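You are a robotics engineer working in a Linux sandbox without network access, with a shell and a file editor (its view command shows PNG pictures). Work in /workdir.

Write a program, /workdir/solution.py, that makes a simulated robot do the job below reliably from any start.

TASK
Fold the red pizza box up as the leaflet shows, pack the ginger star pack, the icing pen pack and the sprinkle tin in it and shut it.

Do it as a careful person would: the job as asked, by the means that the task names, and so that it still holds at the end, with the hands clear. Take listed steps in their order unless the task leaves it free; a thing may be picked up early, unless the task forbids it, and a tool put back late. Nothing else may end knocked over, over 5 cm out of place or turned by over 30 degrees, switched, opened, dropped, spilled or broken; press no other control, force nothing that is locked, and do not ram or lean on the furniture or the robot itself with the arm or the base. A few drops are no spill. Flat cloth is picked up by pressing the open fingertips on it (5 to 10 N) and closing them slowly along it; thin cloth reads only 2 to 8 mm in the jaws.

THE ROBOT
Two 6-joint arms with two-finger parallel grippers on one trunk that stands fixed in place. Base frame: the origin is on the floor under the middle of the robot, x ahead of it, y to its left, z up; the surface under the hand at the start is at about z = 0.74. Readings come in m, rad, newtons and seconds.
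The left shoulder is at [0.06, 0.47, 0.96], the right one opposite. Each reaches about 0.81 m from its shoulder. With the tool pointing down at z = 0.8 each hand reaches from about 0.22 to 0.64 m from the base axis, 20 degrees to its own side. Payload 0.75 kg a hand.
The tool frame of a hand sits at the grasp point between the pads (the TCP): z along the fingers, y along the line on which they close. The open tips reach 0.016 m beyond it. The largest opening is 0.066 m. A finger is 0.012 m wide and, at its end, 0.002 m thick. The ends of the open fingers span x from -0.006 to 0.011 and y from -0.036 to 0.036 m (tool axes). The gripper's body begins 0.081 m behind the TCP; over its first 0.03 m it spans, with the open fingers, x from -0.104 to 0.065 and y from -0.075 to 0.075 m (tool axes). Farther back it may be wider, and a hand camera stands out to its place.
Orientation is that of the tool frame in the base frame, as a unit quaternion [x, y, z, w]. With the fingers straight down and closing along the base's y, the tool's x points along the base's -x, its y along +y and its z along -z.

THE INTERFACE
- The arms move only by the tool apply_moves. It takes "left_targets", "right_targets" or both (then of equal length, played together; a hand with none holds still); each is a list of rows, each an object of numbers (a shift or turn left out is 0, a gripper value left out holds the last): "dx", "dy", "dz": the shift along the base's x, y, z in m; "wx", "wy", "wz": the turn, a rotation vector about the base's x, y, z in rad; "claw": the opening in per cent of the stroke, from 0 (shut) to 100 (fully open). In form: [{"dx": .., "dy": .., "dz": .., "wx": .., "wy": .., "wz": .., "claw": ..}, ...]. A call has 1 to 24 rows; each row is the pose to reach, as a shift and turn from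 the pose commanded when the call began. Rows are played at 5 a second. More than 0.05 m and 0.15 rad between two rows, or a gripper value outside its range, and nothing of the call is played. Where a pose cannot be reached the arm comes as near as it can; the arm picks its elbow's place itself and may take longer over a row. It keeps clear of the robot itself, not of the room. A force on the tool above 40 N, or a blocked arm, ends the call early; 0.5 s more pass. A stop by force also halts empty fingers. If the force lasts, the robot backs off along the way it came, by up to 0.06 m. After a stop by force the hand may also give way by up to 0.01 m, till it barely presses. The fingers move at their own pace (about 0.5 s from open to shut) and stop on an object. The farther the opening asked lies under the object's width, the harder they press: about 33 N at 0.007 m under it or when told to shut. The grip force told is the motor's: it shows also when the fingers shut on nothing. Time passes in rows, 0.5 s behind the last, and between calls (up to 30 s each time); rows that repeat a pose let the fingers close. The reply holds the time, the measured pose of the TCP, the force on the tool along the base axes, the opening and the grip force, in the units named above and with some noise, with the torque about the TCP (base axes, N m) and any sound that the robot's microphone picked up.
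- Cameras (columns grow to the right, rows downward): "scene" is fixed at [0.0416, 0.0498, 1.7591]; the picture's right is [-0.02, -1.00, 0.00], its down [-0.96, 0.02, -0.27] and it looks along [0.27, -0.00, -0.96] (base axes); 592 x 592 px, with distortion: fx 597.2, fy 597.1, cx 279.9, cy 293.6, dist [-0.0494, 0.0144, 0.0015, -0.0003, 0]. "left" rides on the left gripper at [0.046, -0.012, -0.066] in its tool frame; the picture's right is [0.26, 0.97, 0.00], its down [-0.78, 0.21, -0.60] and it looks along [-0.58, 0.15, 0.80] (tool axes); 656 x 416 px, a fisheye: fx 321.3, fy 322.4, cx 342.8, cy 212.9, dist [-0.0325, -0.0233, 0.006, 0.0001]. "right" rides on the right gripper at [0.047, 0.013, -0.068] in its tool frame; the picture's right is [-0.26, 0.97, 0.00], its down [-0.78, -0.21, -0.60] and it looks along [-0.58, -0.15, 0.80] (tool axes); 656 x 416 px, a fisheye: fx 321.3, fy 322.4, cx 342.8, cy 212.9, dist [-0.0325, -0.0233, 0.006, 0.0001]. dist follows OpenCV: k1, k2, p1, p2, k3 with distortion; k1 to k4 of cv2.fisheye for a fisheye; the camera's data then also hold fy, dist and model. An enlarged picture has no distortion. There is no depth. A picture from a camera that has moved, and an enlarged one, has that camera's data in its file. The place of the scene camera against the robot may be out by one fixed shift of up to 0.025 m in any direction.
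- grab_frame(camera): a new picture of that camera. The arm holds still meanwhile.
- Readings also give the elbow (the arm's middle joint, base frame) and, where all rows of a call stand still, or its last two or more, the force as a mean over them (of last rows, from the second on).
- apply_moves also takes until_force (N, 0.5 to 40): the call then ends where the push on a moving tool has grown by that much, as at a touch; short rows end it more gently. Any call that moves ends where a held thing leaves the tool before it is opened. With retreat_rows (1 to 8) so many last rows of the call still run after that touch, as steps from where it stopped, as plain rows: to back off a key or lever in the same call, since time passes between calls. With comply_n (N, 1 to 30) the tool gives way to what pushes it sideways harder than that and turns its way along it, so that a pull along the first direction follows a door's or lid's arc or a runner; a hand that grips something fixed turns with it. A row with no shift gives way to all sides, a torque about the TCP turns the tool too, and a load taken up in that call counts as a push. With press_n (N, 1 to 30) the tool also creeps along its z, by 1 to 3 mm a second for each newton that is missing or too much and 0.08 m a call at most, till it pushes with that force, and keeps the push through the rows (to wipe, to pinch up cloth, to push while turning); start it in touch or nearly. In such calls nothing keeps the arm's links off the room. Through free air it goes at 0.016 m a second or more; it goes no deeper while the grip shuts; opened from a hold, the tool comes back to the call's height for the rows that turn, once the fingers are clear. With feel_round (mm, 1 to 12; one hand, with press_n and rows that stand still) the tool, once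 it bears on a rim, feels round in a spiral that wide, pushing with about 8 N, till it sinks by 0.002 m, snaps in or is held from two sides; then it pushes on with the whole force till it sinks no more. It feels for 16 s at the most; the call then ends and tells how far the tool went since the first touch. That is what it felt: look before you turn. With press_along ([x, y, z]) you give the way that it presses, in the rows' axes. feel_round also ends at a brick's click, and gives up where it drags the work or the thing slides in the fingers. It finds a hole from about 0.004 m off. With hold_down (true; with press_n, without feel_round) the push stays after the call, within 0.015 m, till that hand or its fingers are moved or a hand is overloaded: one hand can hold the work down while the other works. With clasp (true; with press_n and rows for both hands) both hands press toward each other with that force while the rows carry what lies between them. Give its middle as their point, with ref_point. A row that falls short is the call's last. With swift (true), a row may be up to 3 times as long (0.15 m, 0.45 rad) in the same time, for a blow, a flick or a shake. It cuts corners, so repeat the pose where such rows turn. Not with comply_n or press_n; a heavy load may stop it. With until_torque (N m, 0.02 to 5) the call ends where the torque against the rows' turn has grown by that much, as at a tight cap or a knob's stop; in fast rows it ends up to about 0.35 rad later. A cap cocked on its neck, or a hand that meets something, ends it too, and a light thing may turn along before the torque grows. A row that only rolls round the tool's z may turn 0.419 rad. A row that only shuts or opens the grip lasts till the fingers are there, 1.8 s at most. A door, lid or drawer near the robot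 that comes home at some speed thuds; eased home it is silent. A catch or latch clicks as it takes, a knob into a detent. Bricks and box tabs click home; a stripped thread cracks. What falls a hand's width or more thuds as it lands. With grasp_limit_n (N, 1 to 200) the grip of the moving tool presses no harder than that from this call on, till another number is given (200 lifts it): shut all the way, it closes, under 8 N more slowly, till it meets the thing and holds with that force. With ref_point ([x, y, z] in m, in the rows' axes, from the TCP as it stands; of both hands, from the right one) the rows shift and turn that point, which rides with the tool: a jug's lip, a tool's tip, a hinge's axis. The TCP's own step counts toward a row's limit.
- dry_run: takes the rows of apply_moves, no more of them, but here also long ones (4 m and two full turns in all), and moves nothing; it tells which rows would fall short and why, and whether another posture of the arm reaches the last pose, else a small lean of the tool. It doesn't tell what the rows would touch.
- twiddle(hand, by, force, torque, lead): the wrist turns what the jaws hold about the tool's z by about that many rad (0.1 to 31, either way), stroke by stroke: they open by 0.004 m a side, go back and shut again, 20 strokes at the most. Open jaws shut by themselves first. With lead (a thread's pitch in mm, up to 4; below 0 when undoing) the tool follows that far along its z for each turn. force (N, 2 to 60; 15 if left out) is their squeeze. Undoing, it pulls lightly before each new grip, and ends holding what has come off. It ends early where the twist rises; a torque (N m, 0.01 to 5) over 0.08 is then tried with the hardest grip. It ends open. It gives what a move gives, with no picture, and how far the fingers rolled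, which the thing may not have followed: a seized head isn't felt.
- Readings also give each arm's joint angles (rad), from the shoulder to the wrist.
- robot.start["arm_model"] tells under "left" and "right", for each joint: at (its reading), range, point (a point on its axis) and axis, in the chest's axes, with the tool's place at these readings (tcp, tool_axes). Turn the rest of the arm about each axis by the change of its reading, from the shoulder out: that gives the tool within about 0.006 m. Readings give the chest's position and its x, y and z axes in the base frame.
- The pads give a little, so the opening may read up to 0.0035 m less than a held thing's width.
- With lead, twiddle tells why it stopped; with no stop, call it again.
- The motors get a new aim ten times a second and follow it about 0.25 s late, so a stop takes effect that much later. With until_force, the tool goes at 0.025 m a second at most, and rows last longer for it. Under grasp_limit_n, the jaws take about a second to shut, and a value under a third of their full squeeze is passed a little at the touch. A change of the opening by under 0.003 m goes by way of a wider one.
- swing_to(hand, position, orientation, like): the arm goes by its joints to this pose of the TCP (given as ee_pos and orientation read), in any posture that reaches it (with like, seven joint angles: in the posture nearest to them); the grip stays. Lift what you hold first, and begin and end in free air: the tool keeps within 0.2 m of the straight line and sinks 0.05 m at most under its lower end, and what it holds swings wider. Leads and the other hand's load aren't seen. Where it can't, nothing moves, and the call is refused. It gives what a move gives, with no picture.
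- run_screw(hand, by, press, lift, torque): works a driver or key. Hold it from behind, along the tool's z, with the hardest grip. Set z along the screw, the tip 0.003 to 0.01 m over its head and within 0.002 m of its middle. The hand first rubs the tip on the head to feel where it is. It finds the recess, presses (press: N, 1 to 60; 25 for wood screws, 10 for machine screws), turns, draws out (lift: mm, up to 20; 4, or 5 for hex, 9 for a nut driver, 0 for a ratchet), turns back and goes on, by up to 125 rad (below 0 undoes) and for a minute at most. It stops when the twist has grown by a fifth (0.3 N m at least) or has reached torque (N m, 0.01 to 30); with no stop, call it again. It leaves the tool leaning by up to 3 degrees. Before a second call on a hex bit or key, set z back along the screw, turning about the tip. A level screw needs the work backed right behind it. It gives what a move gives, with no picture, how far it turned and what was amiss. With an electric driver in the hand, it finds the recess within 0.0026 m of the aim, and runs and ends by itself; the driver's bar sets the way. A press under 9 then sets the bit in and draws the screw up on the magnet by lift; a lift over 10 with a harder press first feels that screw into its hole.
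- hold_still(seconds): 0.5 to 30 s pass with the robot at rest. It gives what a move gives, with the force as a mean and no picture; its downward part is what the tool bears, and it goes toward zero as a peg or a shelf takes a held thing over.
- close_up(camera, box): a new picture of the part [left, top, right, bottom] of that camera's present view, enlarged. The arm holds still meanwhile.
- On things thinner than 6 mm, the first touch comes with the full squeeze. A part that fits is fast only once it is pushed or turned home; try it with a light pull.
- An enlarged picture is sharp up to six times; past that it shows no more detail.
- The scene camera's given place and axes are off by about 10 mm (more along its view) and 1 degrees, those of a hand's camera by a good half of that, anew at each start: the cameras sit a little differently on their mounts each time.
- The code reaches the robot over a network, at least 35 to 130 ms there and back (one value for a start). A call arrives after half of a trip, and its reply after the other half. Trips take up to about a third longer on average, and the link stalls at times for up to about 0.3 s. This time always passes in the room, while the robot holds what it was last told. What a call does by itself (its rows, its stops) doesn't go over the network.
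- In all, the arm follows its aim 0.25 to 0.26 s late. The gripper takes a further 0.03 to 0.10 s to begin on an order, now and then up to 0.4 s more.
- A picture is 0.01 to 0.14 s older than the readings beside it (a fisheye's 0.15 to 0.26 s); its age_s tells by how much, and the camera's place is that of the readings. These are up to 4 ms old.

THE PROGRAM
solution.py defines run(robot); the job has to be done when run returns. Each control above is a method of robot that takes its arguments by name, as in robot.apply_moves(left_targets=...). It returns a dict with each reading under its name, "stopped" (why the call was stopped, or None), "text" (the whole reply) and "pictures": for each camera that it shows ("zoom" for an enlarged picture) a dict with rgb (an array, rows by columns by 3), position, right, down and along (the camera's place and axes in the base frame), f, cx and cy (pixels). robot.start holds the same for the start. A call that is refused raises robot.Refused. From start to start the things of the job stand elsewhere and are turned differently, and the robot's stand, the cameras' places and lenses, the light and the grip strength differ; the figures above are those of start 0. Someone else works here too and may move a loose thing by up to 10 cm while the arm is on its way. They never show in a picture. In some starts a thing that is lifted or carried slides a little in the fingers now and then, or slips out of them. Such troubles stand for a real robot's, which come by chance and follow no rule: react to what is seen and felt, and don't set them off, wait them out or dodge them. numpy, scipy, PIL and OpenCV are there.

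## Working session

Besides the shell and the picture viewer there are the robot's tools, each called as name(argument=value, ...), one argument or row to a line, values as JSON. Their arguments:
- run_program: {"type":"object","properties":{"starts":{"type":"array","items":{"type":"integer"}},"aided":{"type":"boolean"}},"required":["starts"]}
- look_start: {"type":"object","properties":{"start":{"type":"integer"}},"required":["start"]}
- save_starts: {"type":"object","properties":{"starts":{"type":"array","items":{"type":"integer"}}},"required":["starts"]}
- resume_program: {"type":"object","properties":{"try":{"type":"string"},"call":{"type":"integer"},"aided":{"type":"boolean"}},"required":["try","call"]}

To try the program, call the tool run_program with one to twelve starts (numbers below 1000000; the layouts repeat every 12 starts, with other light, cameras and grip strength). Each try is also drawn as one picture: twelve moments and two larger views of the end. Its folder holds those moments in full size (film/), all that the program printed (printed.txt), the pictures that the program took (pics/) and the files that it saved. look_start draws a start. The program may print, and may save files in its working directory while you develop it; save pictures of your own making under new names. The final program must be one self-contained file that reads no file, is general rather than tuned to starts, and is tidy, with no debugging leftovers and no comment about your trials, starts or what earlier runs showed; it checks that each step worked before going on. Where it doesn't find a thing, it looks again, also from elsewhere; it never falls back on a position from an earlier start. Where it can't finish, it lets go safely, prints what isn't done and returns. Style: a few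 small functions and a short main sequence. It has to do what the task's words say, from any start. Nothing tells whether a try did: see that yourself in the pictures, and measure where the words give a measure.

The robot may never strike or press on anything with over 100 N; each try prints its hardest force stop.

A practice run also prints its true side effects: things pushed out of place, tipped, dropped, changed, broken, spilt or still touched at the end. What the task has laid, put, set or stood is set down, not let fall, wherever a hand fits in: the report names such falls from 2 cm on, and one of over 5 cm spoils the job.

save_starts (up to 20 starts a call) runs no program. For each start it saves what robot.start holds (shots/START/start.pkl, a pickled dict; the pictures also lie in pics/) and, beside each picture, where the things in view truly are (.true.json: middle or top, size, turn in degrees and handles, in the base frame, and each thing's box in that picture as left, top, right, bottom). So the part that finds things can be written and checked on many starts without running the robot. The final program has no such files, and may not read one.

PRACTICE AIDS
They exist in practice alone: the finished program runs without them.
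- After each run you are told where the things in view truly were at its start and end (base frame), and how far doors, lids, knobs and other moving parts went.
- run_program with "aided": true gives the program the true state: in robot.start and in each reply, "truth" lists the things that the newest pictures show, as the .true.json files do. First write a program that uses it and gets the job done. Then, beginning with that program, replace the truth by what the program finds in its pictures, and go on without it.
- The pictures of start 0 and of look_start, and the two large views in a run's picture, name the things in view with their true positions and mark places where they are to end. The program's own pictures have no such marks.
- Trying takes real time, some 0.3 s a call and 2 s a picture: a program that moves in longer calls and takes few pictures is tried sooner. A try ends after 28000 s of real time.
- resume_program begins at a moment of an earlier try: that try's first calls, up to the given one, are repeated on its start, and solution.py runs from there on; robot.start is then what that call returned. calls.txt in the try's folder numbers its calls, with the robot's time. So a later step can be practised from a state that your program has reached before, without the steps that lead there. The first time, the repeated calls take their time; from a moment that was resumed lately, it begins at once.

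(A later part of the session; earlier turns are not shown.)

View /workdir/tmp/leaf.png

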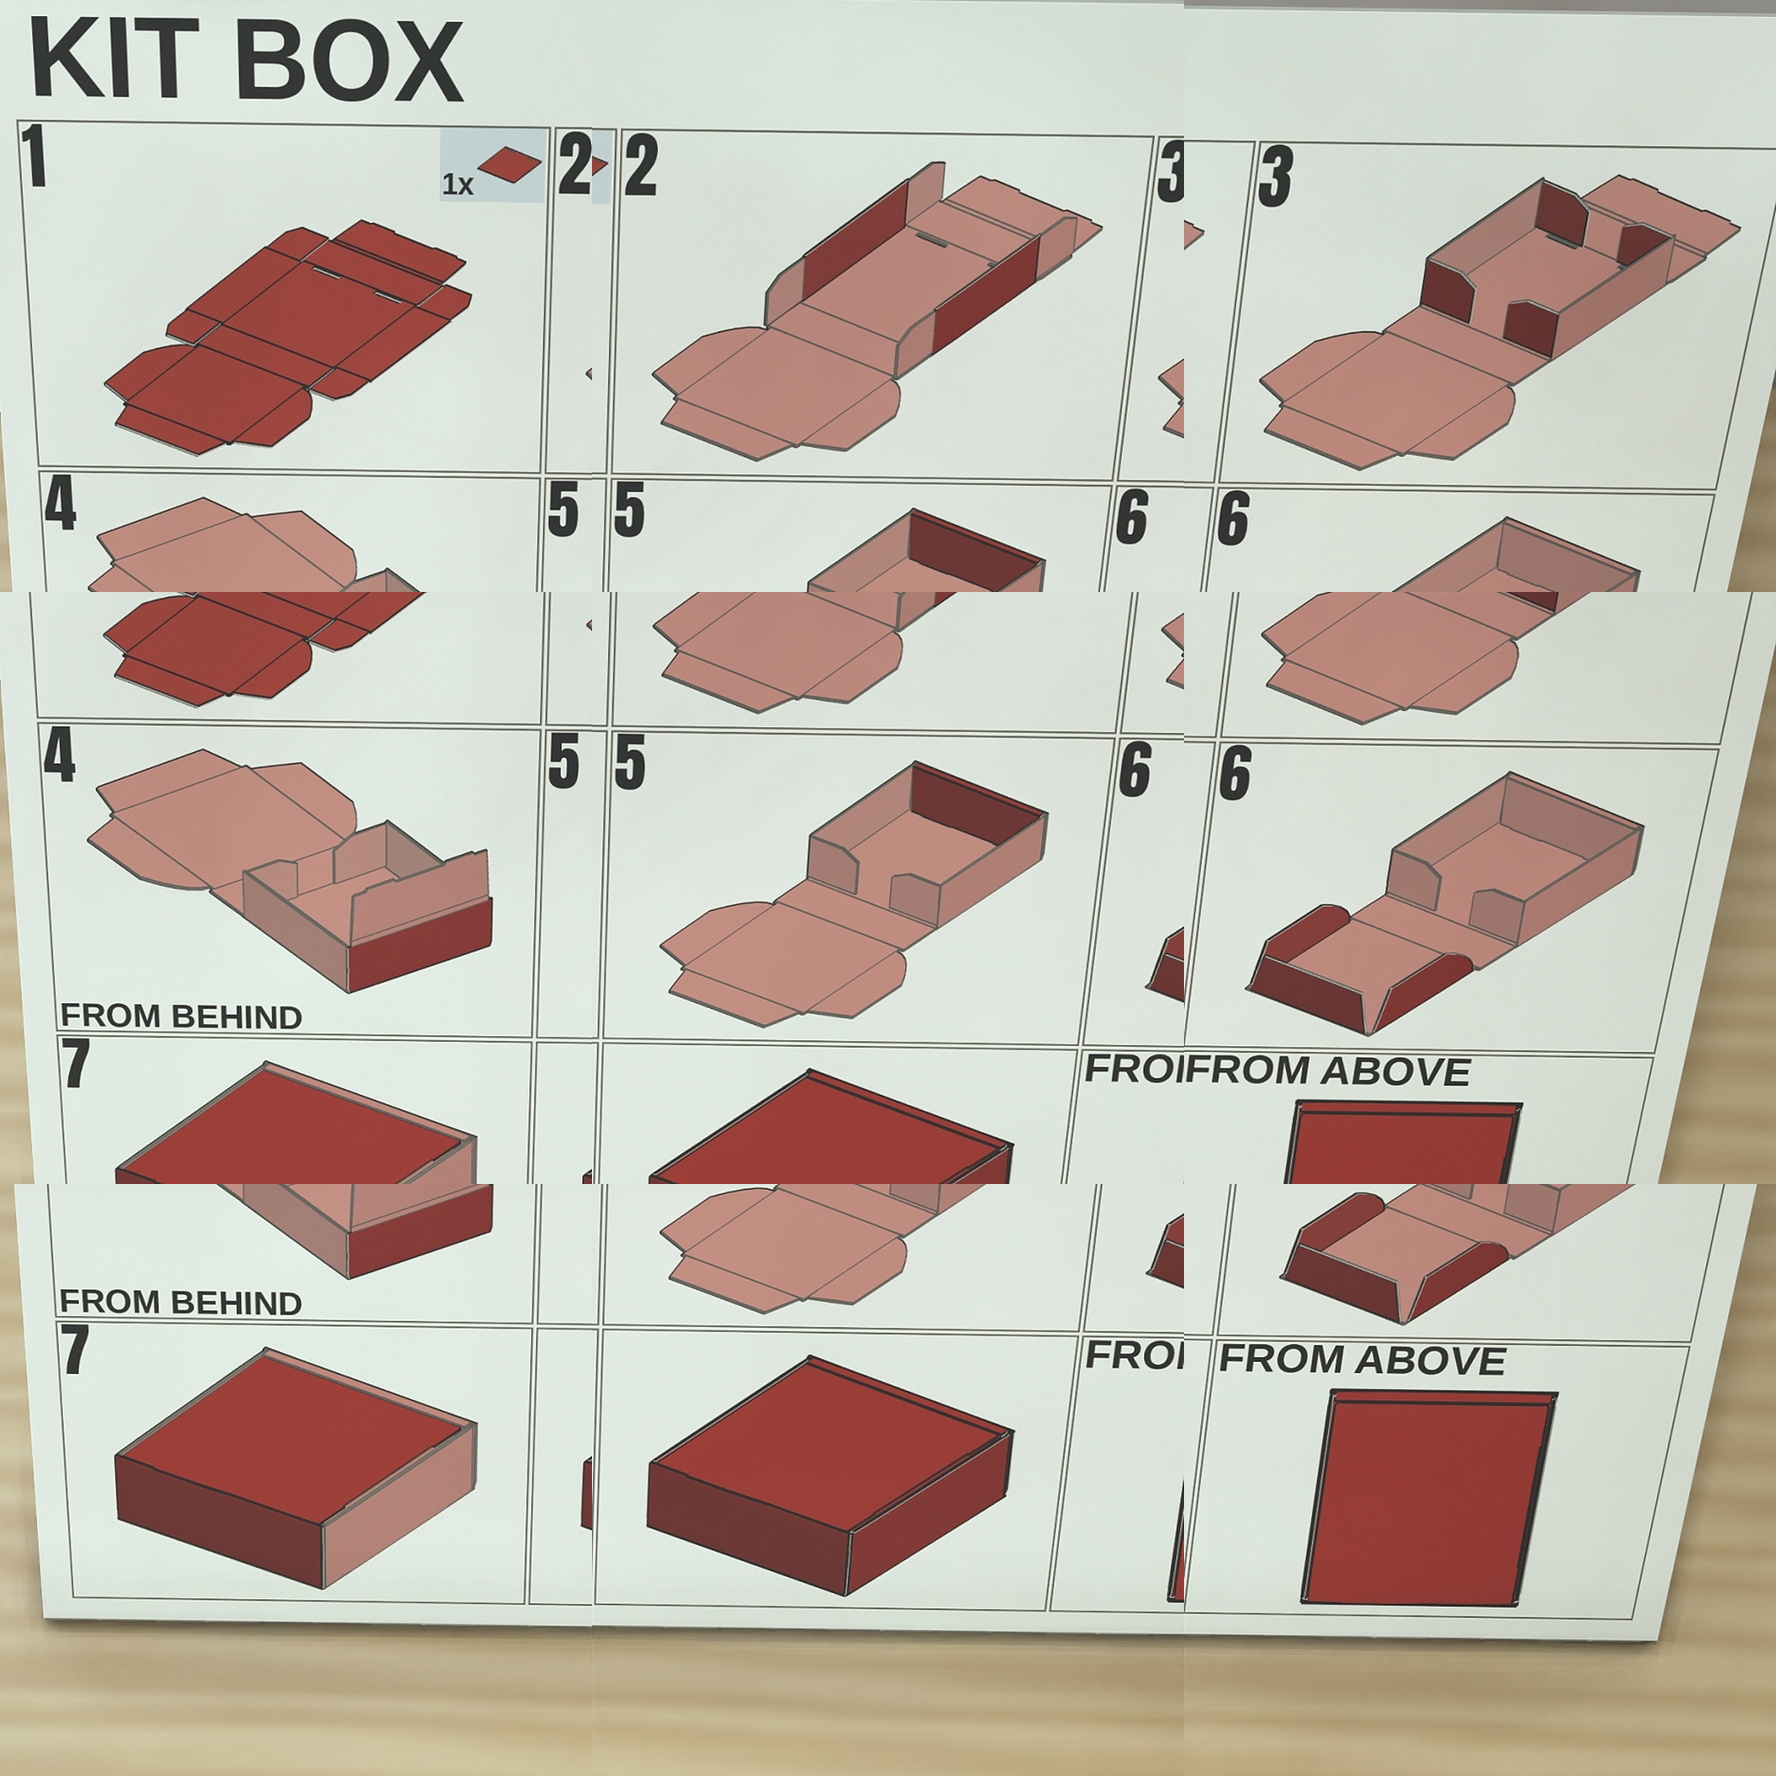

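View /workdir/tmp/blank.png

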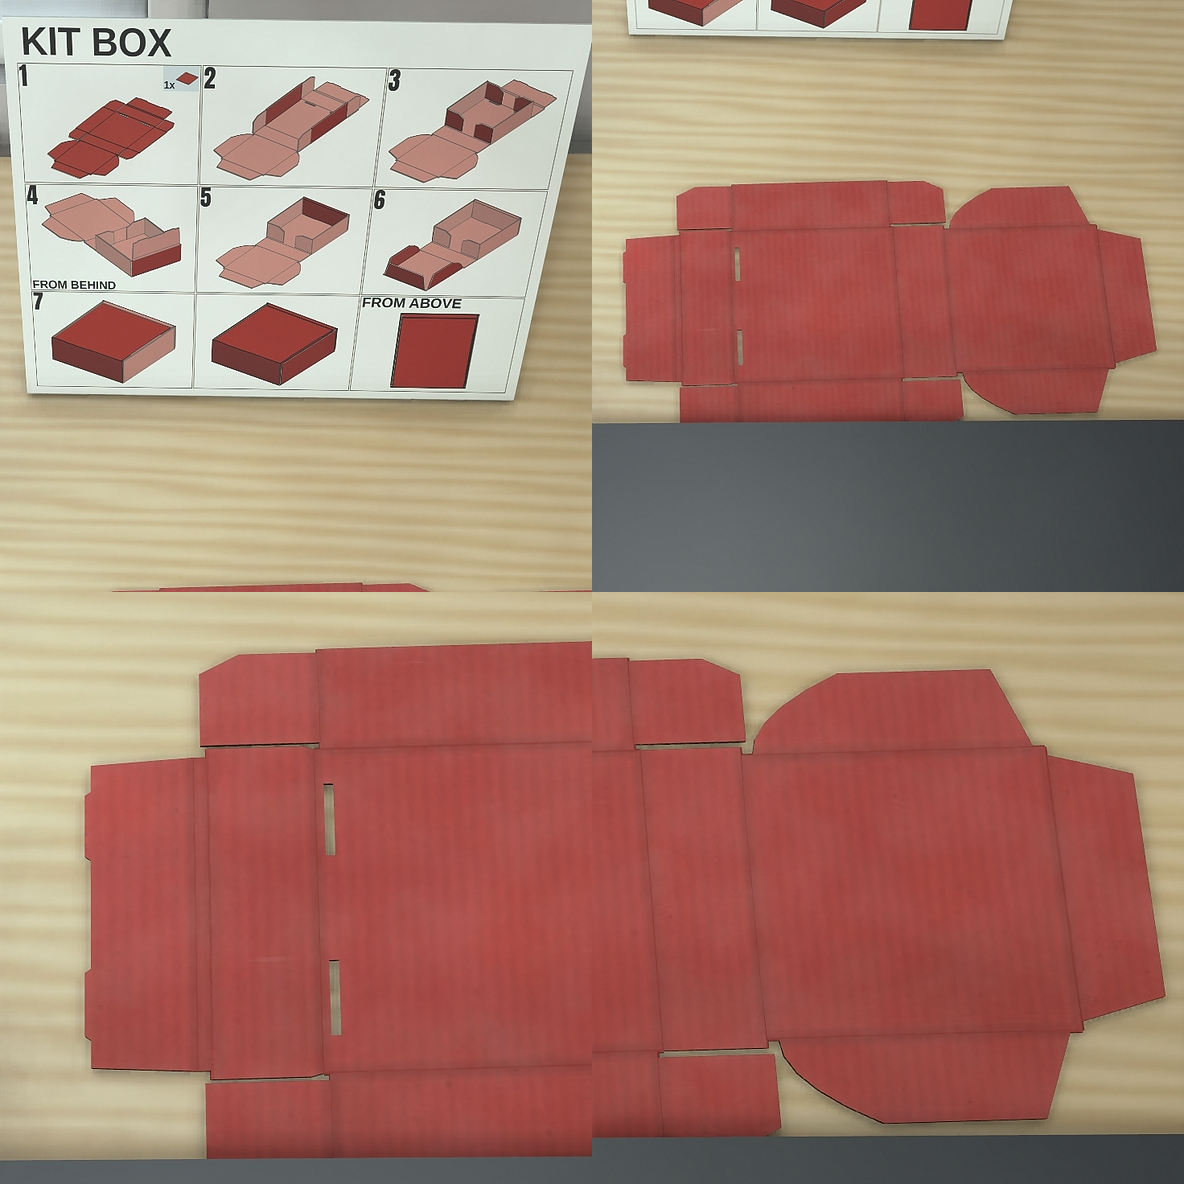

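View /workdir/tmp/starts.png

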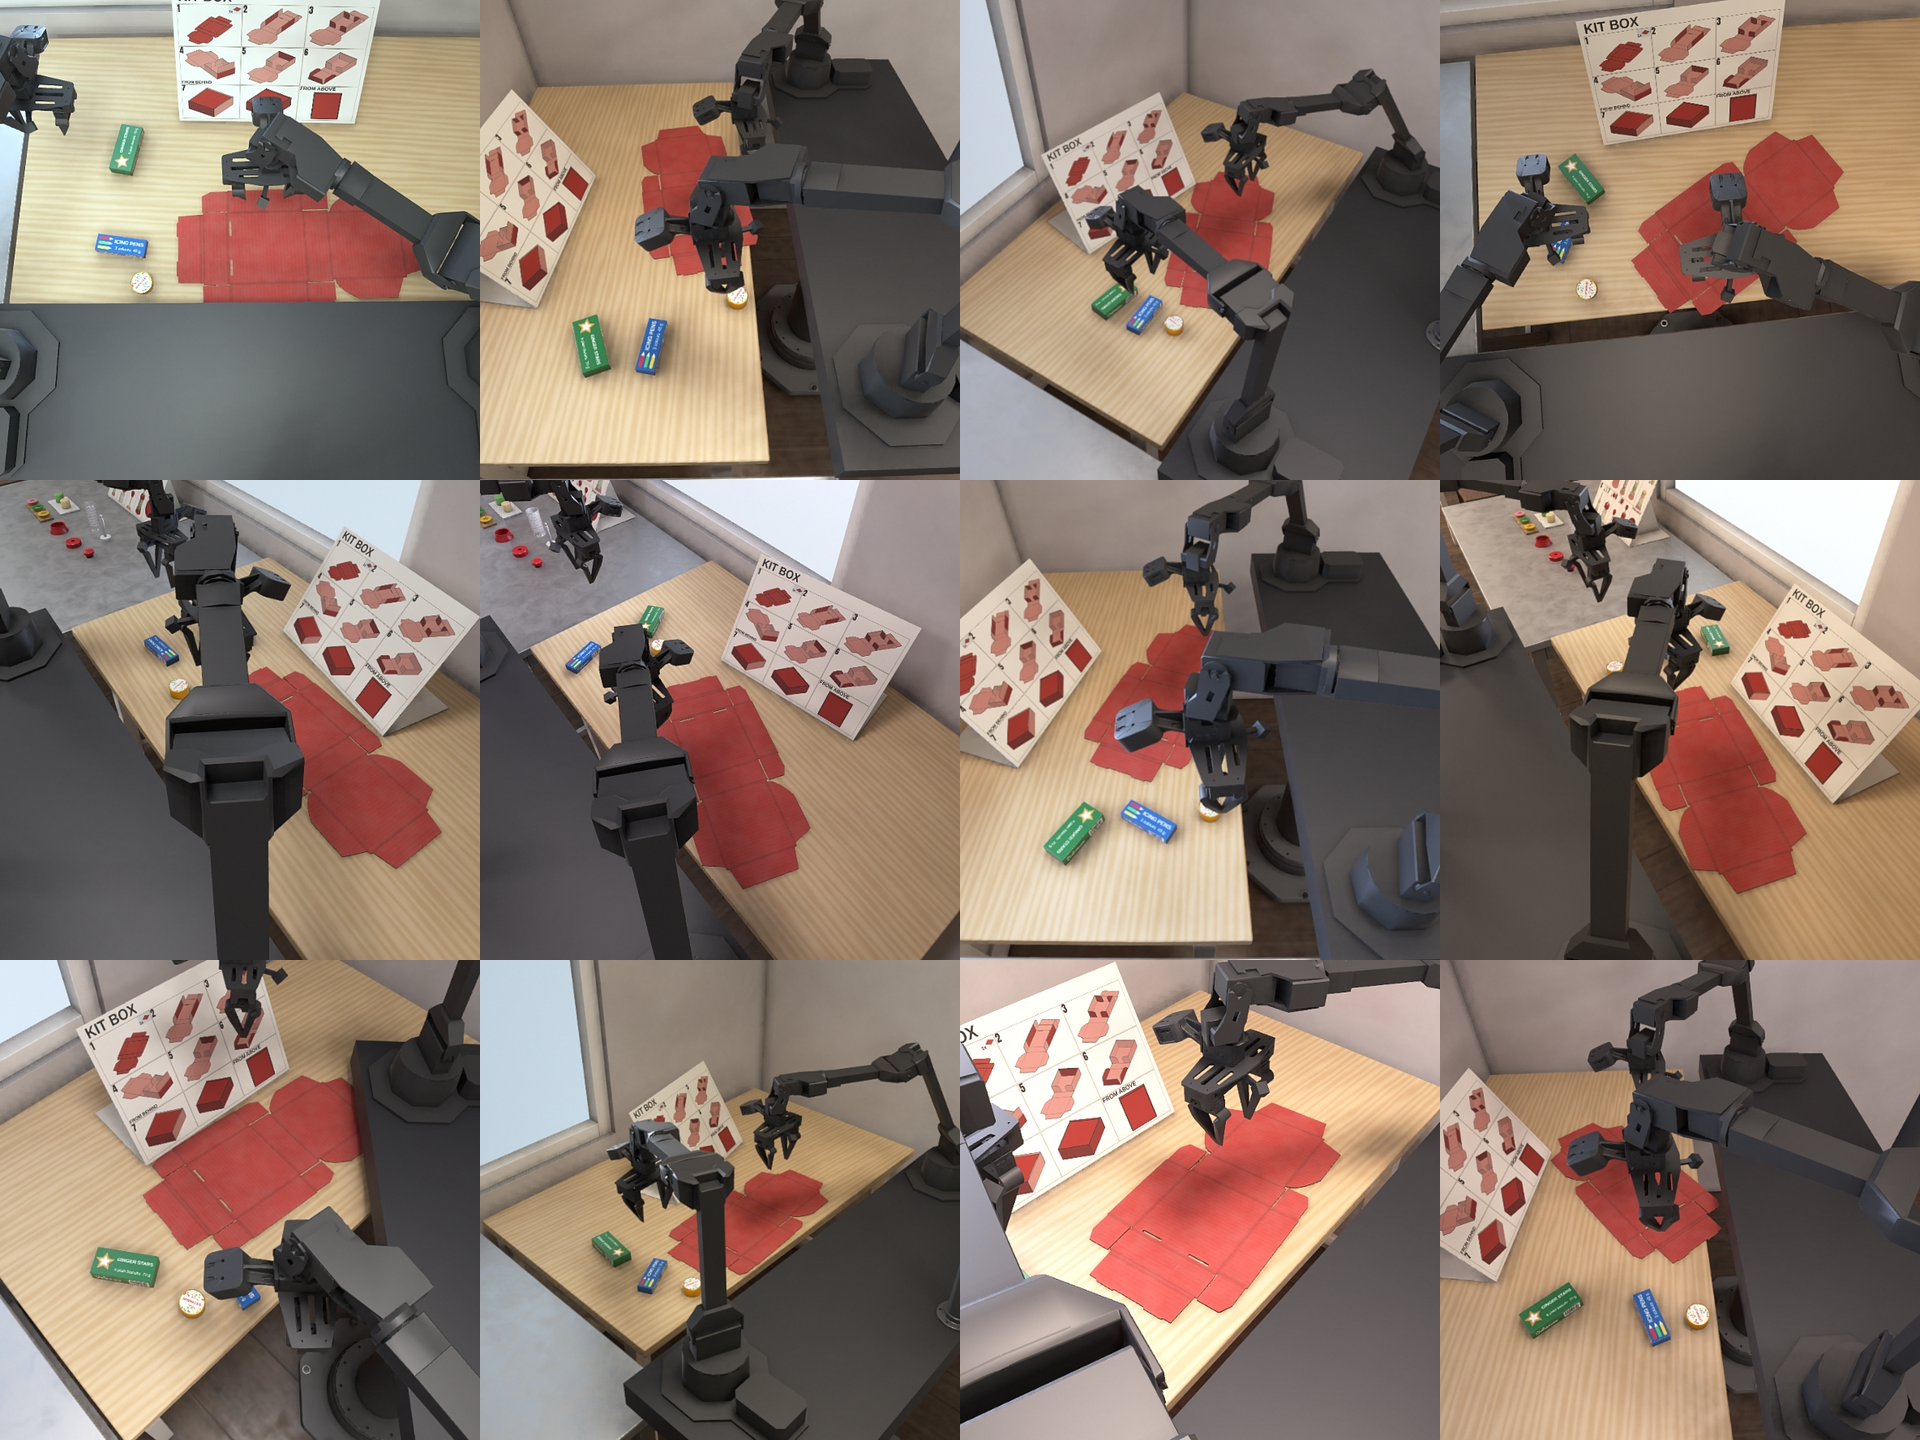

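```bash
cd /workdir; cat > tmp/a.py <<'EOF'
import pickle,json,numpy as np
np.set_printoptions(precision=3,suppress=True,linewidth=200)
for s in range(12):
    d=pickle.load(open(f'shots/{s}/start.pkl','rb'))
    T={}
    for c in('scene','left','right'):
        for t in json.load(open(f'shots/{s}/pics/000_{c}.true.json'))['things']: T[t['name']]=t
    print('---',s,'L',d['left_ee_pos'],'R',d['right_ee_pos'],'chest',d['chest position'],'sh',d['arm_model']['left']['point'][1],d['arm_model']['right']['point'][1])
    p=d['pictures']['scene'];print('  cam',p['position'],p['along'],p['f'],p['rgb'].shape, 'hand',d['pictures']['left']['f'],d['pictures']['left']['rgb'].shape)
    print('  ',[(n[:6],T[n]['centre'],T[n]['size'],T[n]['yaw']) for n in ('red pizza box','ginger star pack','icing pen pack','sprinkle tin') if n in T], [n for n in T if 'pizza' not in n and n not in ('ginger star pack','icing pen pack','sprinkle tin')])
print(d['text'])
print(d.keys())
EOF
python3 tmp/a.py; python3 -c "import mujoco" ; pip list 2>/dev/null
```

```text
--- 0 L [0.4596, 0.3637, 1.0273] R [0.3503, -0.0236, 0.9871] chest [-0.0001, -0.0002, 0.9603] sh [0.06, 0.47, 0.0] [0.06, -0.47, 0.0]
  cam [0.042 0.05  1.759] [ 0.268 -0.004 -0.964] 597.2 (592, 592, 3) hand 321.3 (416, 656, 3)
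   [('red pi', [0.315, -0.044, 0.741], [0.163, 0.173, 0.003], -179.0), ('ginger', [0.548, 0.277, 0.753], [0.115, 0.052, 0.026], -11.0), ('icing ', [0.316, 0.277, 0.75], [0.11, 0.038, 0.02], -98.0), ('sprink', [0.231, 0.228, 0.753], [0.046, 0.046, 0.026], -39.0)] []
--- 1 L [0.3558, 0.3447, 0.9911] R [0.2862, 0.0058, 0.9419] chest [0.0001, 0.0001, 0.96] sh [0.06, 0.47, 0.0] [0.06, -0.47, 0.0]
  cam [0.393 0.7   1.52 ] [-0.015 -0.639 -0.769] 510.0 (592, 592, 3) hand 321.3 (416, 656, 3)
   [('red pi', [0.404, -0.022, 0.741], [0.163, 0.173, 0.003], -171.0), ('ginger', [0.613, 0.357, 0.753], [0.115, 0.052, 0.026], 110.0), ('icing ', [0.491, 0.359, 0.75], [0.11, 0.038, 0.02], -100.0), ('sprink', [0.314, 0.254, 0.753], [0.046, 0.046, 0.026], 58.0)] []
--- 2 L [0.3662, 0.3636, 1.0493] R [0.349, -0.0433, 1.0128] chest [-0.0001, -0.0001, 0.96] sh [0.06, 0.47, 0.0] [0.06, -0.47, 0.0]
  cam [-0.179  1.008  1.988] [ 0.379 -0.604 -0.701] 779.7 (592, 592, 3) hand 321.3 (416, 656, 3)
   [('red pi', [0.4, -0.038, 0.742], [0.163, 0.173, 0.003], -159.0), ('ginger', [0.544, 0.254, 0.753], [0.115, 0.052, 0.026], 81.0), ('icing ', [0.452, 0.254, 0.75], [0.11, 0.038, 0.02], -88.0), ('sprink', [0.369, 0.246, 0.753], [0.046, 0.046, 0.026], 172.0)] []
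--- 3 L [0.3726, 0.2877, 0.9734] R [0.2877, -0.0068, 1.0574] chest [-0.0001, 0.0001, 0.9599] sh [0.06, 0.47, 0.0] [0.06, -0.47, 0.0]
  cam [0.225 0.122 1.756] [ 0.162 -0.018 -0.987] 540.3 (592, 592, 3) hand 321.3 (416, 656, 3)
   [('red pi', [0.384, -0.041, 0.741], [0.163, 0.173, 0.003], -149.0), ('ginger', [0.553, 0.266, 0.753], [0.115, 0.052, 0.026], -147.0), ('icing ', [0.414, 0.316, 0.75], [0.11, 0.038, 0.02], -27.0), ('sprink', [0.292, 0.272, 0.753], [0.046, 0.046, 0.026], 170.0)] []
--- 4 L [0.413, 0.3464, 0.9677] R [0.2838, -0.0485, 1.047] chest [-0.0001, -0.0, 0.96] sh [0.06, 0.47, 0.0] [0.06, -0.47, 0.0]
  cam [ 0.022 -0.488  1.482] [ 0.381  0.559 -0.737] 551.4 (592, 592, 3) hand 321.3 (416, 656, 3)
   [('red pi', [0.502, -0.028, 0.741], [0.163, 0.173, 0.003], -179.0), ('ginger', [0.563, 0.31, 0.753], [0.115, 0.052, 0.026], -33.0), ('icing ', [0.384, 0.37, 0.75], [0.11, 0.038, 0.02], 95.0), ('sprink', [0.35, 0.214, 0.753], [0.046, 0.046, 0.026], -160.0)] []
--- 5 L [0.3754, 0.3105, 1.0469] R [0.2834, -0.0482, 0.9441] chest [-0.0, 0.0, 0.9599] sh [0.06, 0.47, 0.0] [0.06, -0.47, 0.0]
  cam [ 0.079 -0.494  1.59 ] [ 0.373  0.457 -0.808] 507.4 (592, 592, 3) hand 321.3 (416, 656, 3)
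   [('red pi', [0.438, -0.076, 0.741], [0.163, 0.173, 0.003], 159.0), ('ginger', [0.558, 0.371, 0.753], [0.115, 0.052, 0.026], 36.0), ('icing ', [0.328, 0.369, 0.75], [0.11, 0.038, 0.02], 20.0), ('sprink', [0.514, 0.26, 0.753], [0.046, 0.046, 0.026], -82.0)] []
--- 6 L [0.3379, 0.4018, 1.0447] R [0.3486, -0.041, 0.9825] chest [0.0, 0.0001, 0.96] sh [0.06, 0.47, 0.0] [0.06, -0.47, 0.0]
  cam [0.378 0.686 1.498] [-0.002 -0.655 -0.756] 524.2 (592, 592, 3) hand 321.3 (416, 656, 3)
   [('red pi', [0.462, -0.006, 0.741], [0.163, 0.173, 0.003], 158.0), ('ginger', [0.604, 0.327, 0.753], [0.115, 0.052, 0.026], 57.0), ('icing ', [0.462, 0.302, 0.75], [0.11, 0.038, 0.02], 149.0), ('sprink', [0.34, 0.28, 0.753], [0.046, 0.046, 0.026], 26.0)] []
--- 7 L [0.3414, 0.2415, 1.0309] R [0.3436, -0.0765, 1.0116] chest [0.0, 0.0, 0.9599] sh [0.06, 0.47, 0.0] [0.06, -0.47, 0.0]
  cam [ 0.064 -0.605  1.527] [ 0.329  0.597 -0.732] 557.3 (592, 592, 3) hand 321.3 (416, 656, 3)
   [('red pi', [0.446, -0.072, 0.741], [0.163, 0.173, 0.003], 169.0), ('ginger', [0.693, 0.25, 0.753], [0.115, 0.052, 0.026], 75.0), ('icing ', [0.541, 0.273, 0.75], [0.11, 0.038, 0.02], -53.0), ('sprink', [0.38, 0.269, 0.753], [0.046, 0.046, 0.026], -17.0)] []
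--- 8 L [0.3476, 0.0591, 0.9891] R [0.4347, -0.3991, 1.0598] chest [-0.0002, 0.0001, 0.9599] sh [0.06, 0.47, 0.0] [0.06, -0.47, 0.0]
  cam [0.44  0.267 1.6  ] [ 0.016 -0.517 -0.856] 619.0 (592, 592, 3) hand 321.3 (416, 656, 3)
   [('red pi', [0.422, -0.311, 0.741], [0.163, 0.173, 0.003], 130.0), ('ginger', [0.634, -0.083, 0.753], [0.115, 0.052, 0.026], 172.0), ('icing ', [0.435, -0.067, 0.75], [0.11, 0.038, 0.02], 125.0), ('sprink', [0.508, -0.017, 0.753], [0.046, 0.046, 0.026], 161.0)] ['leaflet']
--- 9 L [0.4007, 0.3181, 0.985] R [0.3459, -0.0645, 0.9714] chest [-0.0, 0.0001, 0.9601] sh [0.06, 0.47, 0.0] [0.06, -0.47, 0.0]
  cam [-0.484  1.033  1.805] [ 0.58  -0.594 -0.558] 779.7 (592, 592, 3) hand 321.3 (416, 656, 3)
   [('red pi', [0.419, 0.004, 0.741], [0.163, 0.173, 0.003], -177.0), ('ginger', [0.592, 0.305, 0.753], [0.115, 0.052, 0.026], -8.0), ('icing ', [0.437, 0.298, 0.75], [0.11, 0.038, 0.02], -64.0), ('sprink', [0.333, 0.263, 0.753], [0.046, 0.046, 0.026], -107.0)] []
--- 10 L [0.3538, 0.3595, 1.0723] R [0.349, -0.0386, 0.9694] chest [0.0002, 0.0, 0.96] sh [0.06, 0.47, 0.0] [0.06, -0.47, 0.0]
  cam [-0.017  0.485  1.455] [ 0.46  -0.545 -0.701] 755.4 (592, 592, 3) hand 321.3 (416, 656, 3)
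   [('red pi', [0.398, -0.049, 0.741], [0.163, 0.173, 0.003], -174.0), ('ginger', [0.539, 0.25, 0.753], [0.115, 0.052, 0.026], 175.0), ('icing ', [0.408, 0.267, 0.75], [0.11, 0.038, 0.02], -91.0), ('sprink', [0.32, 0.227, 0.753], [0.046, 0.046, 0.026], 15.0)] []
--- 11 L [0.3413, 0.242, 1.0403] R [0.3448, -0.0696, 1.0061] chest [-0.0001, -0.0001, 0.9599] sh [0.06, 0.47, 0.0] [0.06, -0.47, 0.0]
  cam [0.336 0.65  1.5  ] [-0.035 -0.662 -0.749] 492.2 (592, 592, 3) hand 321.3 (416, 656, 3)
   [('red pi', [0.365, -0.057, 0.741], [0.163, 0.173, 0.003], -143.0), ('ginger', [0.558, 0.252, 0.753], [0.115, 0.052, 0.026], -143.0), ('icing ', [0.358, 0.274, 0.75], [0.11, 0.038, 0.02], -69.0), ('sprink', [0.265, 0.28, 0.753], [0.046, 0.046, 0.026], -70.0)] []
time_s: 0.0
left_ee_pos: [0.3413, 0.242, 1.0403]
left_orientation: [0.001, 1.0, 0.006, -0.008]
left_ft_force: [-0.5, -0.7, 0.0]
left_ft_torque: [0.03, 0.06, 0.03]
left_grip_width: 0.0659
left_gripper_force: 0.1
left_joint angles: [0.682, 0.024, 0.0, 1.607, 0.0, 1.529, 0.679]
left_elbow: [0.1108, 0.4289, 1.2585]
right_ee_pos: [0.3448, -0.0696, 1.0061]
right_orientation: [-0.004, 1.0, -0.009, -0.007]
right_ft_force: [0.3, 0.1, -0.2]
right_ft_torque: [-0.03, 0.01, -0.03]
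right_grip_width: 0.0661
right_gripper_force: 0.1
right_joint angles: [0.953, 0.503, 0.0, 1.03, 0.002, 1.634, 0.944]
right_elbow: [0.1718, -0.3095, 1.1934]
chest position: [-0.0001, -0.0001, 0.9599]
chest axes: [[1.0, 0.0, 0.0], [0.0, 1.0, 0.0], [0.0, 0.0, 1.0]]
dict_keys(['stopped', 'text', 'time_s', 'left_ee_pos', 'left_orientation', 'left_ft_force', 'left_ft_torque', 'left_grip_width', 'left_gripper_force', 'left_joint angles', 'left_elbow', 'right_ee_pos', 'right_orientation', 'right_ft_force', 'right_ft_torque', 'right_grip_width', 'right_gripper_force', 'right_joint angles', 'right_elbow', 'chest position', 'chest axes', 'pictures', 'arm_model'])
```

```bash
cd /workdir; python3 --version; for m in mujoco scipy cv2 numpy matplotlib skimage numba torch; do python3 -c "import $m; print('$m', $m.__version__)" 2>&1 | tail -1; done; which gcc g++ cc; python3 - <<'EOF'
import pickle,json
d=pickle.load(open('shots/0/start.pkl','rb'))
print(d['arm_model'])
T={}
for s in range(12):
  for c in('scene','left','right'):
    for t in json.load(open(f'shots/{s}/pics/000_{c}.true.json'))['things']:
        if s in (8,) and c=='scene': print({k:v for k,v in t.items() if k not in('box','moves','now','shut_open')})
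EOF
```

```text
Python 3.13.15
mujoco 3.10.0
scipy 1.16.1
cv2 4.12.0
numpy 2.3.5
ModuleNotFoundError: No module named 'matplotlib'
ModuleNotFoundError: No module named 'skimage'
ModuleNotFoundError: No module named 'numba'
ModuleNotFoundError: No module named 'torch'
{'left': {'at': [0.2604, 0.20141, 0.0, 1.41913, -0.0007, 1.54339, 0.25918], 'range': [[-3.05433, 3.05433], [-1.81514, 1.22173], [0.0, 0.0], [0.03491, 3.10669], [-3.05433, 3.05433], [-1.8326, 2.19911], [-3.05433, 3.05433]], 'point': [[0.06, 0.47, -0.048], [0.06, 0.47, 0.0], [0.06, 0.47, 0.0], [0.1744, 0.4395, 0.282], [0.3674, 0.3881, 0.2721], [0.4639, 0.3624, 0.2671], [0.4616, 0.3631, 0.1624]], 'axis': [[0.0, 0.0, -1.0], [0.2574, 0.9663, 0.0], [0.0, 0.0, 0.0], [0.2574, 0.9663, 0.0], [-0.9651, 0.2571, 0.0497], [0.2575, 0.9663, 0.0007], [0.0214, -0.0064, 0.9998]], 'slides': [False, False, False, False, False, False, False], 'tcp': [0.4597, 0.3637, 0.0674], 'tool_axes': [[-0.9998, 0.0004, 0.0206], [0.0006, 1.0, 0.0064], [-0.0206, 0.0064, -0.9998]]}, 'right': {'at': [0.99379, 0.70581, 0.0, 0.74142, 0.00087, 1.71967, 0.98681], 'range': [[-3.05433, 3.05433], [-1.81514, 1.22173], [0.0, 0.0], [0.03491, 3.10669], [-3.05433, 3.05433], [-1.8326, 2.19911], [-3.05433, 3.05433]], 'point': [[0.06, -0.47, -0.0481], [0.06, -0.47, 0.0], [0.06, -0.47, 0.0], [0.1909, -0.2689, 0.1897], [0.2991, -0.1026, 0.2143], [0.3533, -0.0194, 0.2267], [0.3517, -0.0216, 0.122]], 'axis': [[0.0, 0.0, 1.0], [-0.8381, 0.5455, 0.0], [0.0, 0.0, 0.0], [-0.8381, 0.5455, 0.0], [0.5413, 0.8317, 0.1232], [-0.8382, 0.5454, 0.0008], [-0.0145, -0.0208, -0.9997]], 'slides': [False, False, False, False, False, False, False], 'tcp': [0.3504, -0.0236, 0.027], 'tool_axes': [[-0.9999, -0.0062, 0.0138], [-0.0065, 0.9998, -0.0207], [-0.0137, -0.0208, -0.9997]]}}
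{'name': 'red pizza box', 'centre': [0.422, -0.311, 0.741], 'size': [0.163, 0.173, 0.003], 'yaw': 130.0, 'tilt': 0, 'foot_top_z': [0.74, 0.743]}
{'name': 'ginger star pack', 'centre': [0.634, -0.083, 0.753], 'size': [0.115, 0.052, 0.026], 'yaw': 172.0, 'tilt': 0, 'foot_top_z': [0.74, 0.766]}
{'name': 'red pizza box inside', 'top': [0.421, -0.312, 0.743], 'size': [0.136, 0.136], 'yaw': 130.0}
{'name': 'icing pen pack', 'centre': [0.435, -0.067, 0.75], 'size': [0.11, 0.038, 0.02], 'yaw': 125.0, 'tilt': 0, 'foot_top_z': [0.74, 0.76]}
{'name': 'sprinkle tin', 'centre': [0.508, -0.017, 0.753], 'size': [0.046, 0.046, 0.026], 'yaw': 161.0, 'tilt': 0, 'foot_top_z': [0.74, 0.766]}
{'name': 'leaflet', 'centre': [0.534, -0.526, 0.873], 'size': [0.42, 0.193, 0.265], 'yaw': -137.0, 'tilt': 0, 'foot_top_z': [0.74, 1.005]}
{'name': 'red pizza box left side', 'centre': [0.491, -0.394, 0.741], 'axis': [-0.77, -0.64, 0.0], 'pivot': [0.474, -0.374, 0.741]}
{'name': 'red pizza box left back ear', 'centre': [0.404, -0.466, 0.741], 'handles': [[0.38, -0.472, 0.741]], 'axis': [-0.64, 0.77, 0.0], 'pivot': [0.427, -0.448, 0.741]}
{'name': 'red pizza box back wall', 'centre': [0.335, -0.383, 0.741], 'axis': [-0.64, 0.77, 0.0], 'pivot': [0.355, -0.366, 0.741]}
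{'name': 'red pizza box right front ear', 'centre': [0.44, -0.156, 0.741], 'handles': [[0.46, -0.145, 0.741]], 'axis': [0.64, -0.77, 0.0], 'pivot': [0.417, -0.174, 0.741]}
{'name': 'red pizza box left front ear', 'centre': [0.578, -0.322, 0.741], 'handles': [[0.588, -0.3, 0.741]], 'axis': [0.64, -0.77, 0.0], 'pivot': [0.555, -0.342, 0.741]}
{'name': 'red pizza box front wall', 'centre': [0.509, -0.239, 0.741], 'axis': [0.64, -0.77, 0.0], 'pivot': [0.489, -0.256, 0.741]}
{'name': 'red pizza box left lid wing', 'centre': [0.311, -0.53, 0.741], 'handles': [[0.312, -0.55, 0.741]], 'axis': [-0.77, -0.64, 0.0], 'pivot': [0.301, -0.512, 0.741]}
{'name': 'red pizza box right side', 'centre': [0.353, -0.228, 0.741], 'axis': [0.77, 0.64, 0.0], 'pivot': [0.37, -0.248, 0.741]}
{'name': 'red pizza box lid', 'centre': [0.252, -0.452, 0.741], 'axis': [-0.64, 0.77, 0.0], 'pivot': [0.315, -0.4, 0.741]}
{'name': 'red pizza box right back ear', 'centre': [0.266, -0.3, 0.741], 'handles': [[0.252, -0.317, 0.741]], 'axis': [-0.64, 0.77, 0.0], 'pivot': [0.289, -0.28, 0.741]}which: no gcc in (/usr/local/sbin:/usr/local/bin:/usr/sbin:/usr/bin:/sbin:/bin)
which: no g++ in (/usr/local/sbin:/usr/local/bin:/usr/sbin:/usr/bin:/sbin:/bin)
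which: no cc in (/usr/local/sbin:/usr/local/bin:/usr/sbin:/usr/bin:/sbin:/bin)
```

View /workdir/runs/002_start0/film.png

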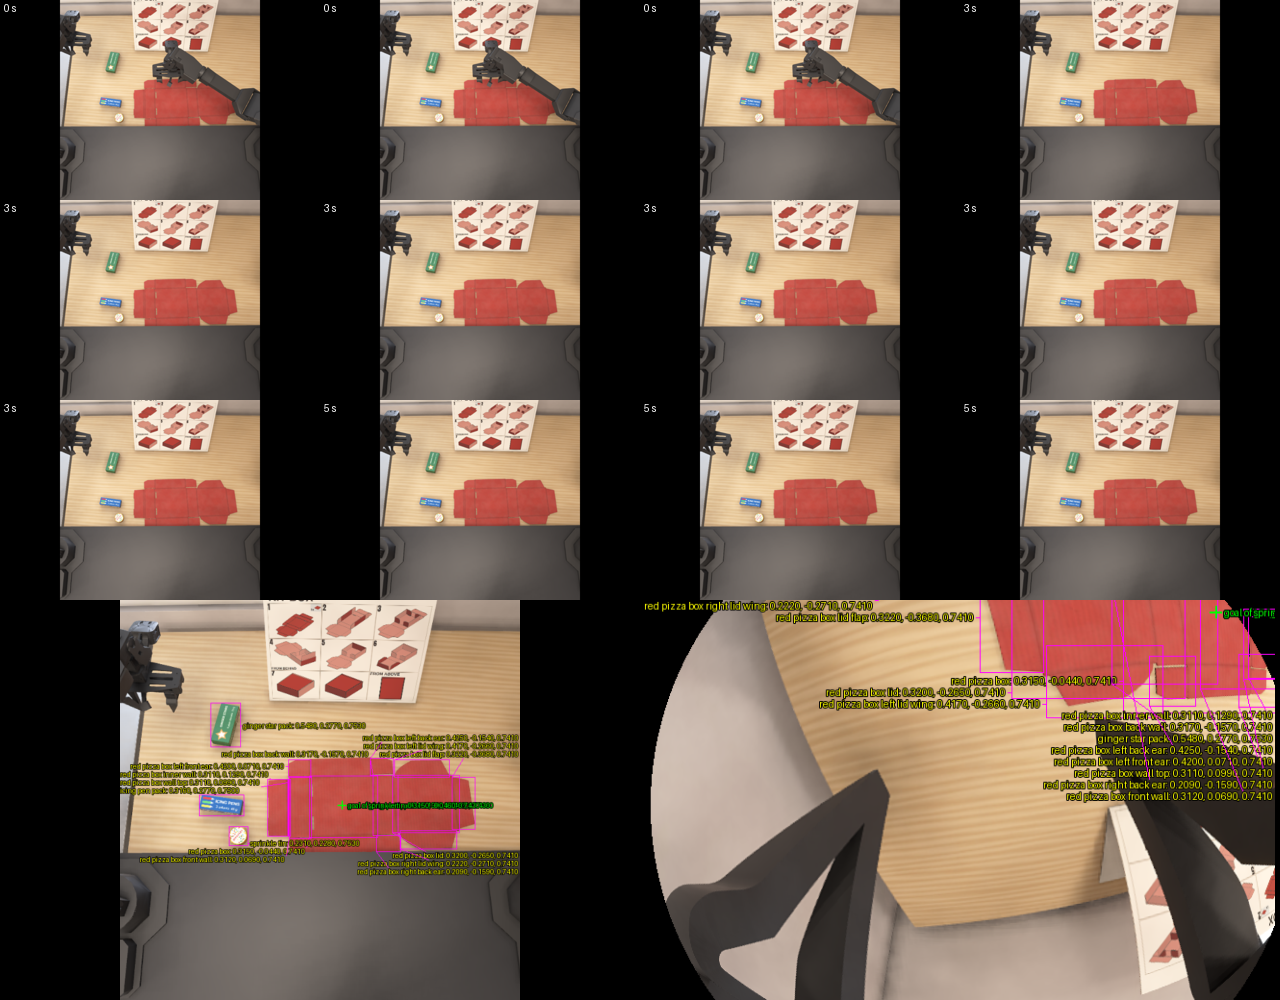

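save_starts(
  starts=[12,13,20,24,32,44],
)

```text
shots/12: start.pkl, pics/000_scene.true.json, pics/000_right.true.json, pics/000_left.true.json
shots/13: start.pkl, pics/000_scene.true.json, pics/000_right.true.json, pics/000_left.true.json
shots/20: start.pkl, pics/000_scene.true.json, pics/000_right.true.json, pics/000_left.true.json
shots/24: start.pkl, pics/000_scene.true.json, pics/000_right.true.json, pics/000_left.true.json
shots/32: start.pkl, pics/000_scene.true.json, pics/000_right.true.json, pics/000_left.true.json
shots/44: start.pkl, pics/000_scene.true.json, pics/000_right.true.json, pics/000_left.true.json
```

```bash
cd /workdir; cat > tmp/a.py <<'EOF'
import pickle,json,numpy as np,collections,glob
np.set_printoptions(precision=4,suppress=True,linewidth=200)
acc=collections.defaultdict(list)
for s in list(range(12))+[12,13,20,24,32,44]:
    d=pickle.load(open(f'shots/{s}/start.pkl','rb'))
    T={}
    for c in('scene','left','right'):
        for t in json.load(open(f'shots/{s}/pics/000_{c}.true.json'))['things']: T[t['name']]=t
    b=T.get('red pizza box')
    if s>=12 or s in(0,1,8): print(s,b and (b['centre'],b['yaw']),T.get('sprinkle tin',{}).get('centre'),d['pictures']['scene']['position'],d['pictures']['scene']['f'],d['left_ee_pos'],d['pictures']['left']['f'],d['pictures']['left']['cx'],d['pictures']['left']['dist'])
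    if not b: continue
    c=np.array(b['centre'][:2]); v=np.zeros(2)
    for n,sg in(('lid flap',-1),('lid',-1),('inner wall',1),('back wall',-1),('front wall',1)):
        if 'red pizza box '+n in T: v+=sg*(np.array(T['red pizza box '+n]['centre'][:2])-c)
    v/=np.linalg.norm(v); R=np.array([[v[1],-v[0]],v])
    for n,t in T.items():
        if 'pizza' in n:
            for k in('centre','pivot','top'):
                if k in t: acc[n[14:],k].append(R@(np.array(t[k][:2])-c))
            for h in t.get('handles',[]): acc[n[14:],'h'].append(R@(np.array(h[:2])-c))
for k in sorted(acc): print(k,np.mean(acc[k],0)*1000,np.std(acc[k],0).round(4)*1000,len(acc[k]))
EOF
python3 tmp/a.py
```

```text
0 ([0.315, -0.044, 0.741], -179.0) [0.231, 0.228, 0.753] [0.0416 0.0498 1.7591] 597.2 [0.4596, 0.3637, 1.0273] 321.3 342.8 [-0.0325 -0.0233  0.006   0.0001]
1 ([0.404, -0.022, 0.741], -171.0) [0.314, 0.254, 0.753] [0.3926 0.6998 1.5197] 510.0 [0.3558, 0.3447, 0.9911] 321.3 342.8 [-0.0325 -0.0233  0.006   0.0001]
8 ([0.422, -0.311, 0.741], 130.0) [0.508, -0.017, 0.753] [0.4404 0.2669 1.6002] 619.0 [0.3476, 0.0591, 0.9891] 321.3 342.8 [-0.0325 -0.0233  0.006   0.0001]
12 ([0.315, -0.044, 0.741], -179.0) [0.231, 0.228, 0.753] [-0.0729  0.2419  2.0724] 779.7 [0.3318, 0.3239, 1.0267] 321.3 342.8 [-0.0325 -0.0233  0.006   0.0001]
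13 ([0.404, -0.022, 0.741], -171.0) [0.314, 0.254, 0.753] [0.4055 0.8205 1.3475] 491.1 [0.3943, 0.3546, 1.0117] 321.3 342.8 [-0.0325 -0.0233  0.006   0.0001]
20 ([0.422, -0.311, 0.741], 130.0) [0.508, -0.017, 0.753] [0.7344 0.5693 1.7209] 779.7 [0.2885, 0.0191, 1.0721] 321.3 342.8 [-0.0325 -0.0233  0.006   0.0001]
24 ([0.315, -0.044, 0.741], -179.0) [0.231, 0.228, 0.753] [-0.0115  0.3879  1.6439] 621.1 [0.4262, 0.316, 1.0334] 321.3 342.8 [-0.0325 -0.0233  0.006   0.0001]
32 ([0.422, -0.311, 0.741], 130.0) [0.508, -0.017, 0.753] [0.6935 0.6431 1.6638] 779.7 [0.2883, 0.0261, 1.0612] 321.3 342.8 [-0.0325 -0.0233  0.006   0.0001]
44 ([0.422, -0.311, 0.741], 130.0) [0.508, -0.017, 0.753] [0.5509 0.3088 1.5402] 687.5 [0.3513, 0.0337, 1.0118] 321.3 342.8 [-0.0325 -0.0233  0.006   0.0001]
('', 'centre') [0. 0.] [0. 0.] 18
('back wall', 'centre') [  -0.2183 -113.1087] [0.3 0.3] 18
('back wall', 'pivot') [ -0.3593 -86.5132] [0.4 0.3] 18
('front wall', 'centre') [ -0.2141 113.1396] [0.4 0.3] 18
('front wall', 'pivot') [-0.0713 86.6424] [0.3 0.4] 18
('inner wall', 'centre') [ -0.1066 172.6395] [0.3 0.4] 14
('inner wall', 'h') [ -0.2029 190.7063] [0.4 0.3] 14
('inner wall', 'pivot') [ -0.2761 146.5946] [0.4 0.4] 14
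('inside', 'top') [-0.0982 -1.6985] [0.2 0.4] 18
('left back ear', 'centre') [ 107.8455 -112.7102] [0.4 0.3] 17
('left back ear', 'h') [  97.2009 -135.1992] [0.4 0.3] 17
('left back ear', 'pivot') [108.5789 -83.3188] [0.3 0.3] 17
('left front ear', 'centre') [107.714  112.6811] [0.3 0.3] 13
('left front ear', 'h') [ 97.2344 135.3373] [0.3 0.4] 13
('left front ear', 'pivot') [108.549   83.1968] [0.4 0.4] 13
('left lid wing', 'centre') [  97.683  -224.7493] [0.2 0.6] 3
('left lid wing', 'h') [ 113.6863 -237.0907] [0.3 0.1] 3
('left lid wing', 'pivot') [  77.3829 -221.3409] [0.3 0.1] 3
('left side', 'centre') [108.008    0.0963] [0.2 0.4] 18
('left side', 'pivot') [81.2724 -0.0318] [0.3 0.3] 18
('lid', 'centre') [  -0.1012 -221.0916] [0.3 0.2] 14
('lid', 'pivot') [  -0.155  -139.4646] [0.4 0.4] 14
('right back ear', 'centre') [-108.1972 -112.7307] [0.3 0.4] 18
('right back ear', 'h') [-103.9871 -134.969 ] [0.3 0.3] 18
('right back ear', 'pivot') [-108.847   -82.9084] [0.2 0.3] 18
('right front ear', 'centre') [-108.2003  112.4757] [0.4 0.3] 17
('right front ear', 'h') [-103.8627  135.2431] [0.3 0.2] 17
('right front ear', 'pivot') [-108.9982   83.3885] [0.3 0.3] 17
('right lid wing', 'centre') [ -97.8654 -224.6136] [0.3 0.3] 9
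('right lid wing', 'h') [-114.1051 -237.0112] [0.5 0.2] 9
('right lid wing', 'pivot') [ -77.2039 -221.4129] [0.3 0.3] 9
('right side', 'centre') [-108.2909    0.0881] [0.4 0.3] 18
('right side', 'pivot') [-81.7482  -0.0607] [0.3 0.3] 18
('wall top', 'centre') [ -0.2653 143.0758] [0.4 0.3] 17
('wall top', 'pivot') [ -0.2385 139.5326] [0.4 0.4] 17
```

```bash
cd /workdir; cat > tmp/a.py <<'EOF'
import json,numpy as np,cv2
from scipy.optimize import least_squares
np.set_printoptions(precision=2,suppress=True,linewidth=200)
def load(n):
    c=json.load(open(f'runs/002_start0/pics/{n}.json')); c['rgb']=cv2.imread(f'runs/002_start0/pics/{n}.png'); return c
def proj(c,P):
    d=P-np.array(c['position']); z=d@np.array(c['along'])
    return np.stack([c['cx']+c['f']*(d@np.array(c['right']))/z,c['cy']+c['f']*(d@np.array(c['down']))/z],-1)
S=3.0
X,Y=np.meshgrid(np.arange(150,-150,-1/S),np.arange(230,-380,-1/S),indexing='ij')
a=np.radians(1.3)
P=np.stack([0.315+(X*np.cos(a)-Y*np.sin(a))/1e3,-0.044+(X*np.sin(a)+Y*np.cos(a))/1e3,0*X+0.743],-1)
out=None
for n in('013_zoom','014_zoom','015_zoom'):
    c=load(n);uv=proj(c,P).astype(np.float32)
    im=cv2.remap(c['rgb'],uv[...,0],uv[...,1],cv2.INTER_CUBIC)
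    ok=(uv>1).all(-1)&(uv<590).all(-1)
    if out is None: out=im
    else: out[ok]=im[ok]
cv2.imwrite('tmp/rect.png',out)
r=out.astype(float);m=((r[...,2]-r[...,1])>0.35*r[...,2]).astype(np.uint8)
cs,_=cv2.findContours(m,cv2.RETR_LIST,cv2.CHAIN_APPROX_NONE)
for c in cs:
    if cv2.contourArea(c)>200:
        p=cv2.approxPolyDP(c,2.2,True)[:,0]
        print([(round(150-y/S,1),round(230-x/S,1)) for x,y in p.tolist()])
EOF
python3 tmp/a.py
```

```text
[(-36.7, 83.7), (-37.3, 78.7), (-72.7, 79.7), (-72.0, 84.3)]
[(50.7, 82.7), (50.0, 78.0), (15.0, 79.0), (15.7, 83.3)]
[(63.7, 195.0), (51.7, 195.0), (49.3, 198.0), (19.3, 198.3), (16.3, 195.3), (-36.0, 196.0), (-38.3, 199.0), (-68.3, 199.3), (-71.0, 196.3), (-83.7, 196.3), (-87.0, 142.0), (-91.3, 140.7), (-92.0, 96.3), (-90.3, 88.7), (-91.7, 86.0), (-93.7, 86.3), (-93.0, 143.3), (-127.7, 143.7), (-136.7, -128.0), (-132.3, -136.0), (-96.0, -136.0), (-95.7, -79.3), (-93.7, -78.3), (-92.0, -81.3), (-92.7, -133.0), (-89.0, -134.7), (-89.0, -138.7), (-98.0, -141.3), (-105.7, -146.3), (-112.3, -153.3), (-123.0, -168.3), (-132.7, -186.7), (-133.7, -267.7), (-133.0, -269.0), (-91.0, -286.0), (-90.7, -292.3), (-84.7, -294.0), (-73.7, -336.7), (44.0, -337.3), (56.3, -294.3), (61.3, -293.7), (61.7, -287.7), (104.7, -270.3), (105.7, -189.3), (97.0, -172.0), (86.7, -156.3), (79.7, -148.7), (70.0, -142.3), (63.7, -141.0), (62.7, -140.0), (62.7, -136.0), (66.7, -134.7), (67.0, -83.0), (68.3, -80.0), (70.3, -80.7), (70.0, -137.7), (106.7, -138.0), (116.7, -118.3), (116.7, -81.0), (118.7, -80.0), (120.0, 14.7), (120.3, 83.3), (118.3, 84.7), (119.0, 122.0), (109.3, 141.3), (72.3, 141.7), (72.0, 85.0), (69.3, 85.0), (70.7, 95.7), (71.0, 138.7), (66.7, 140.0), (65.0, 185.3)]
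```

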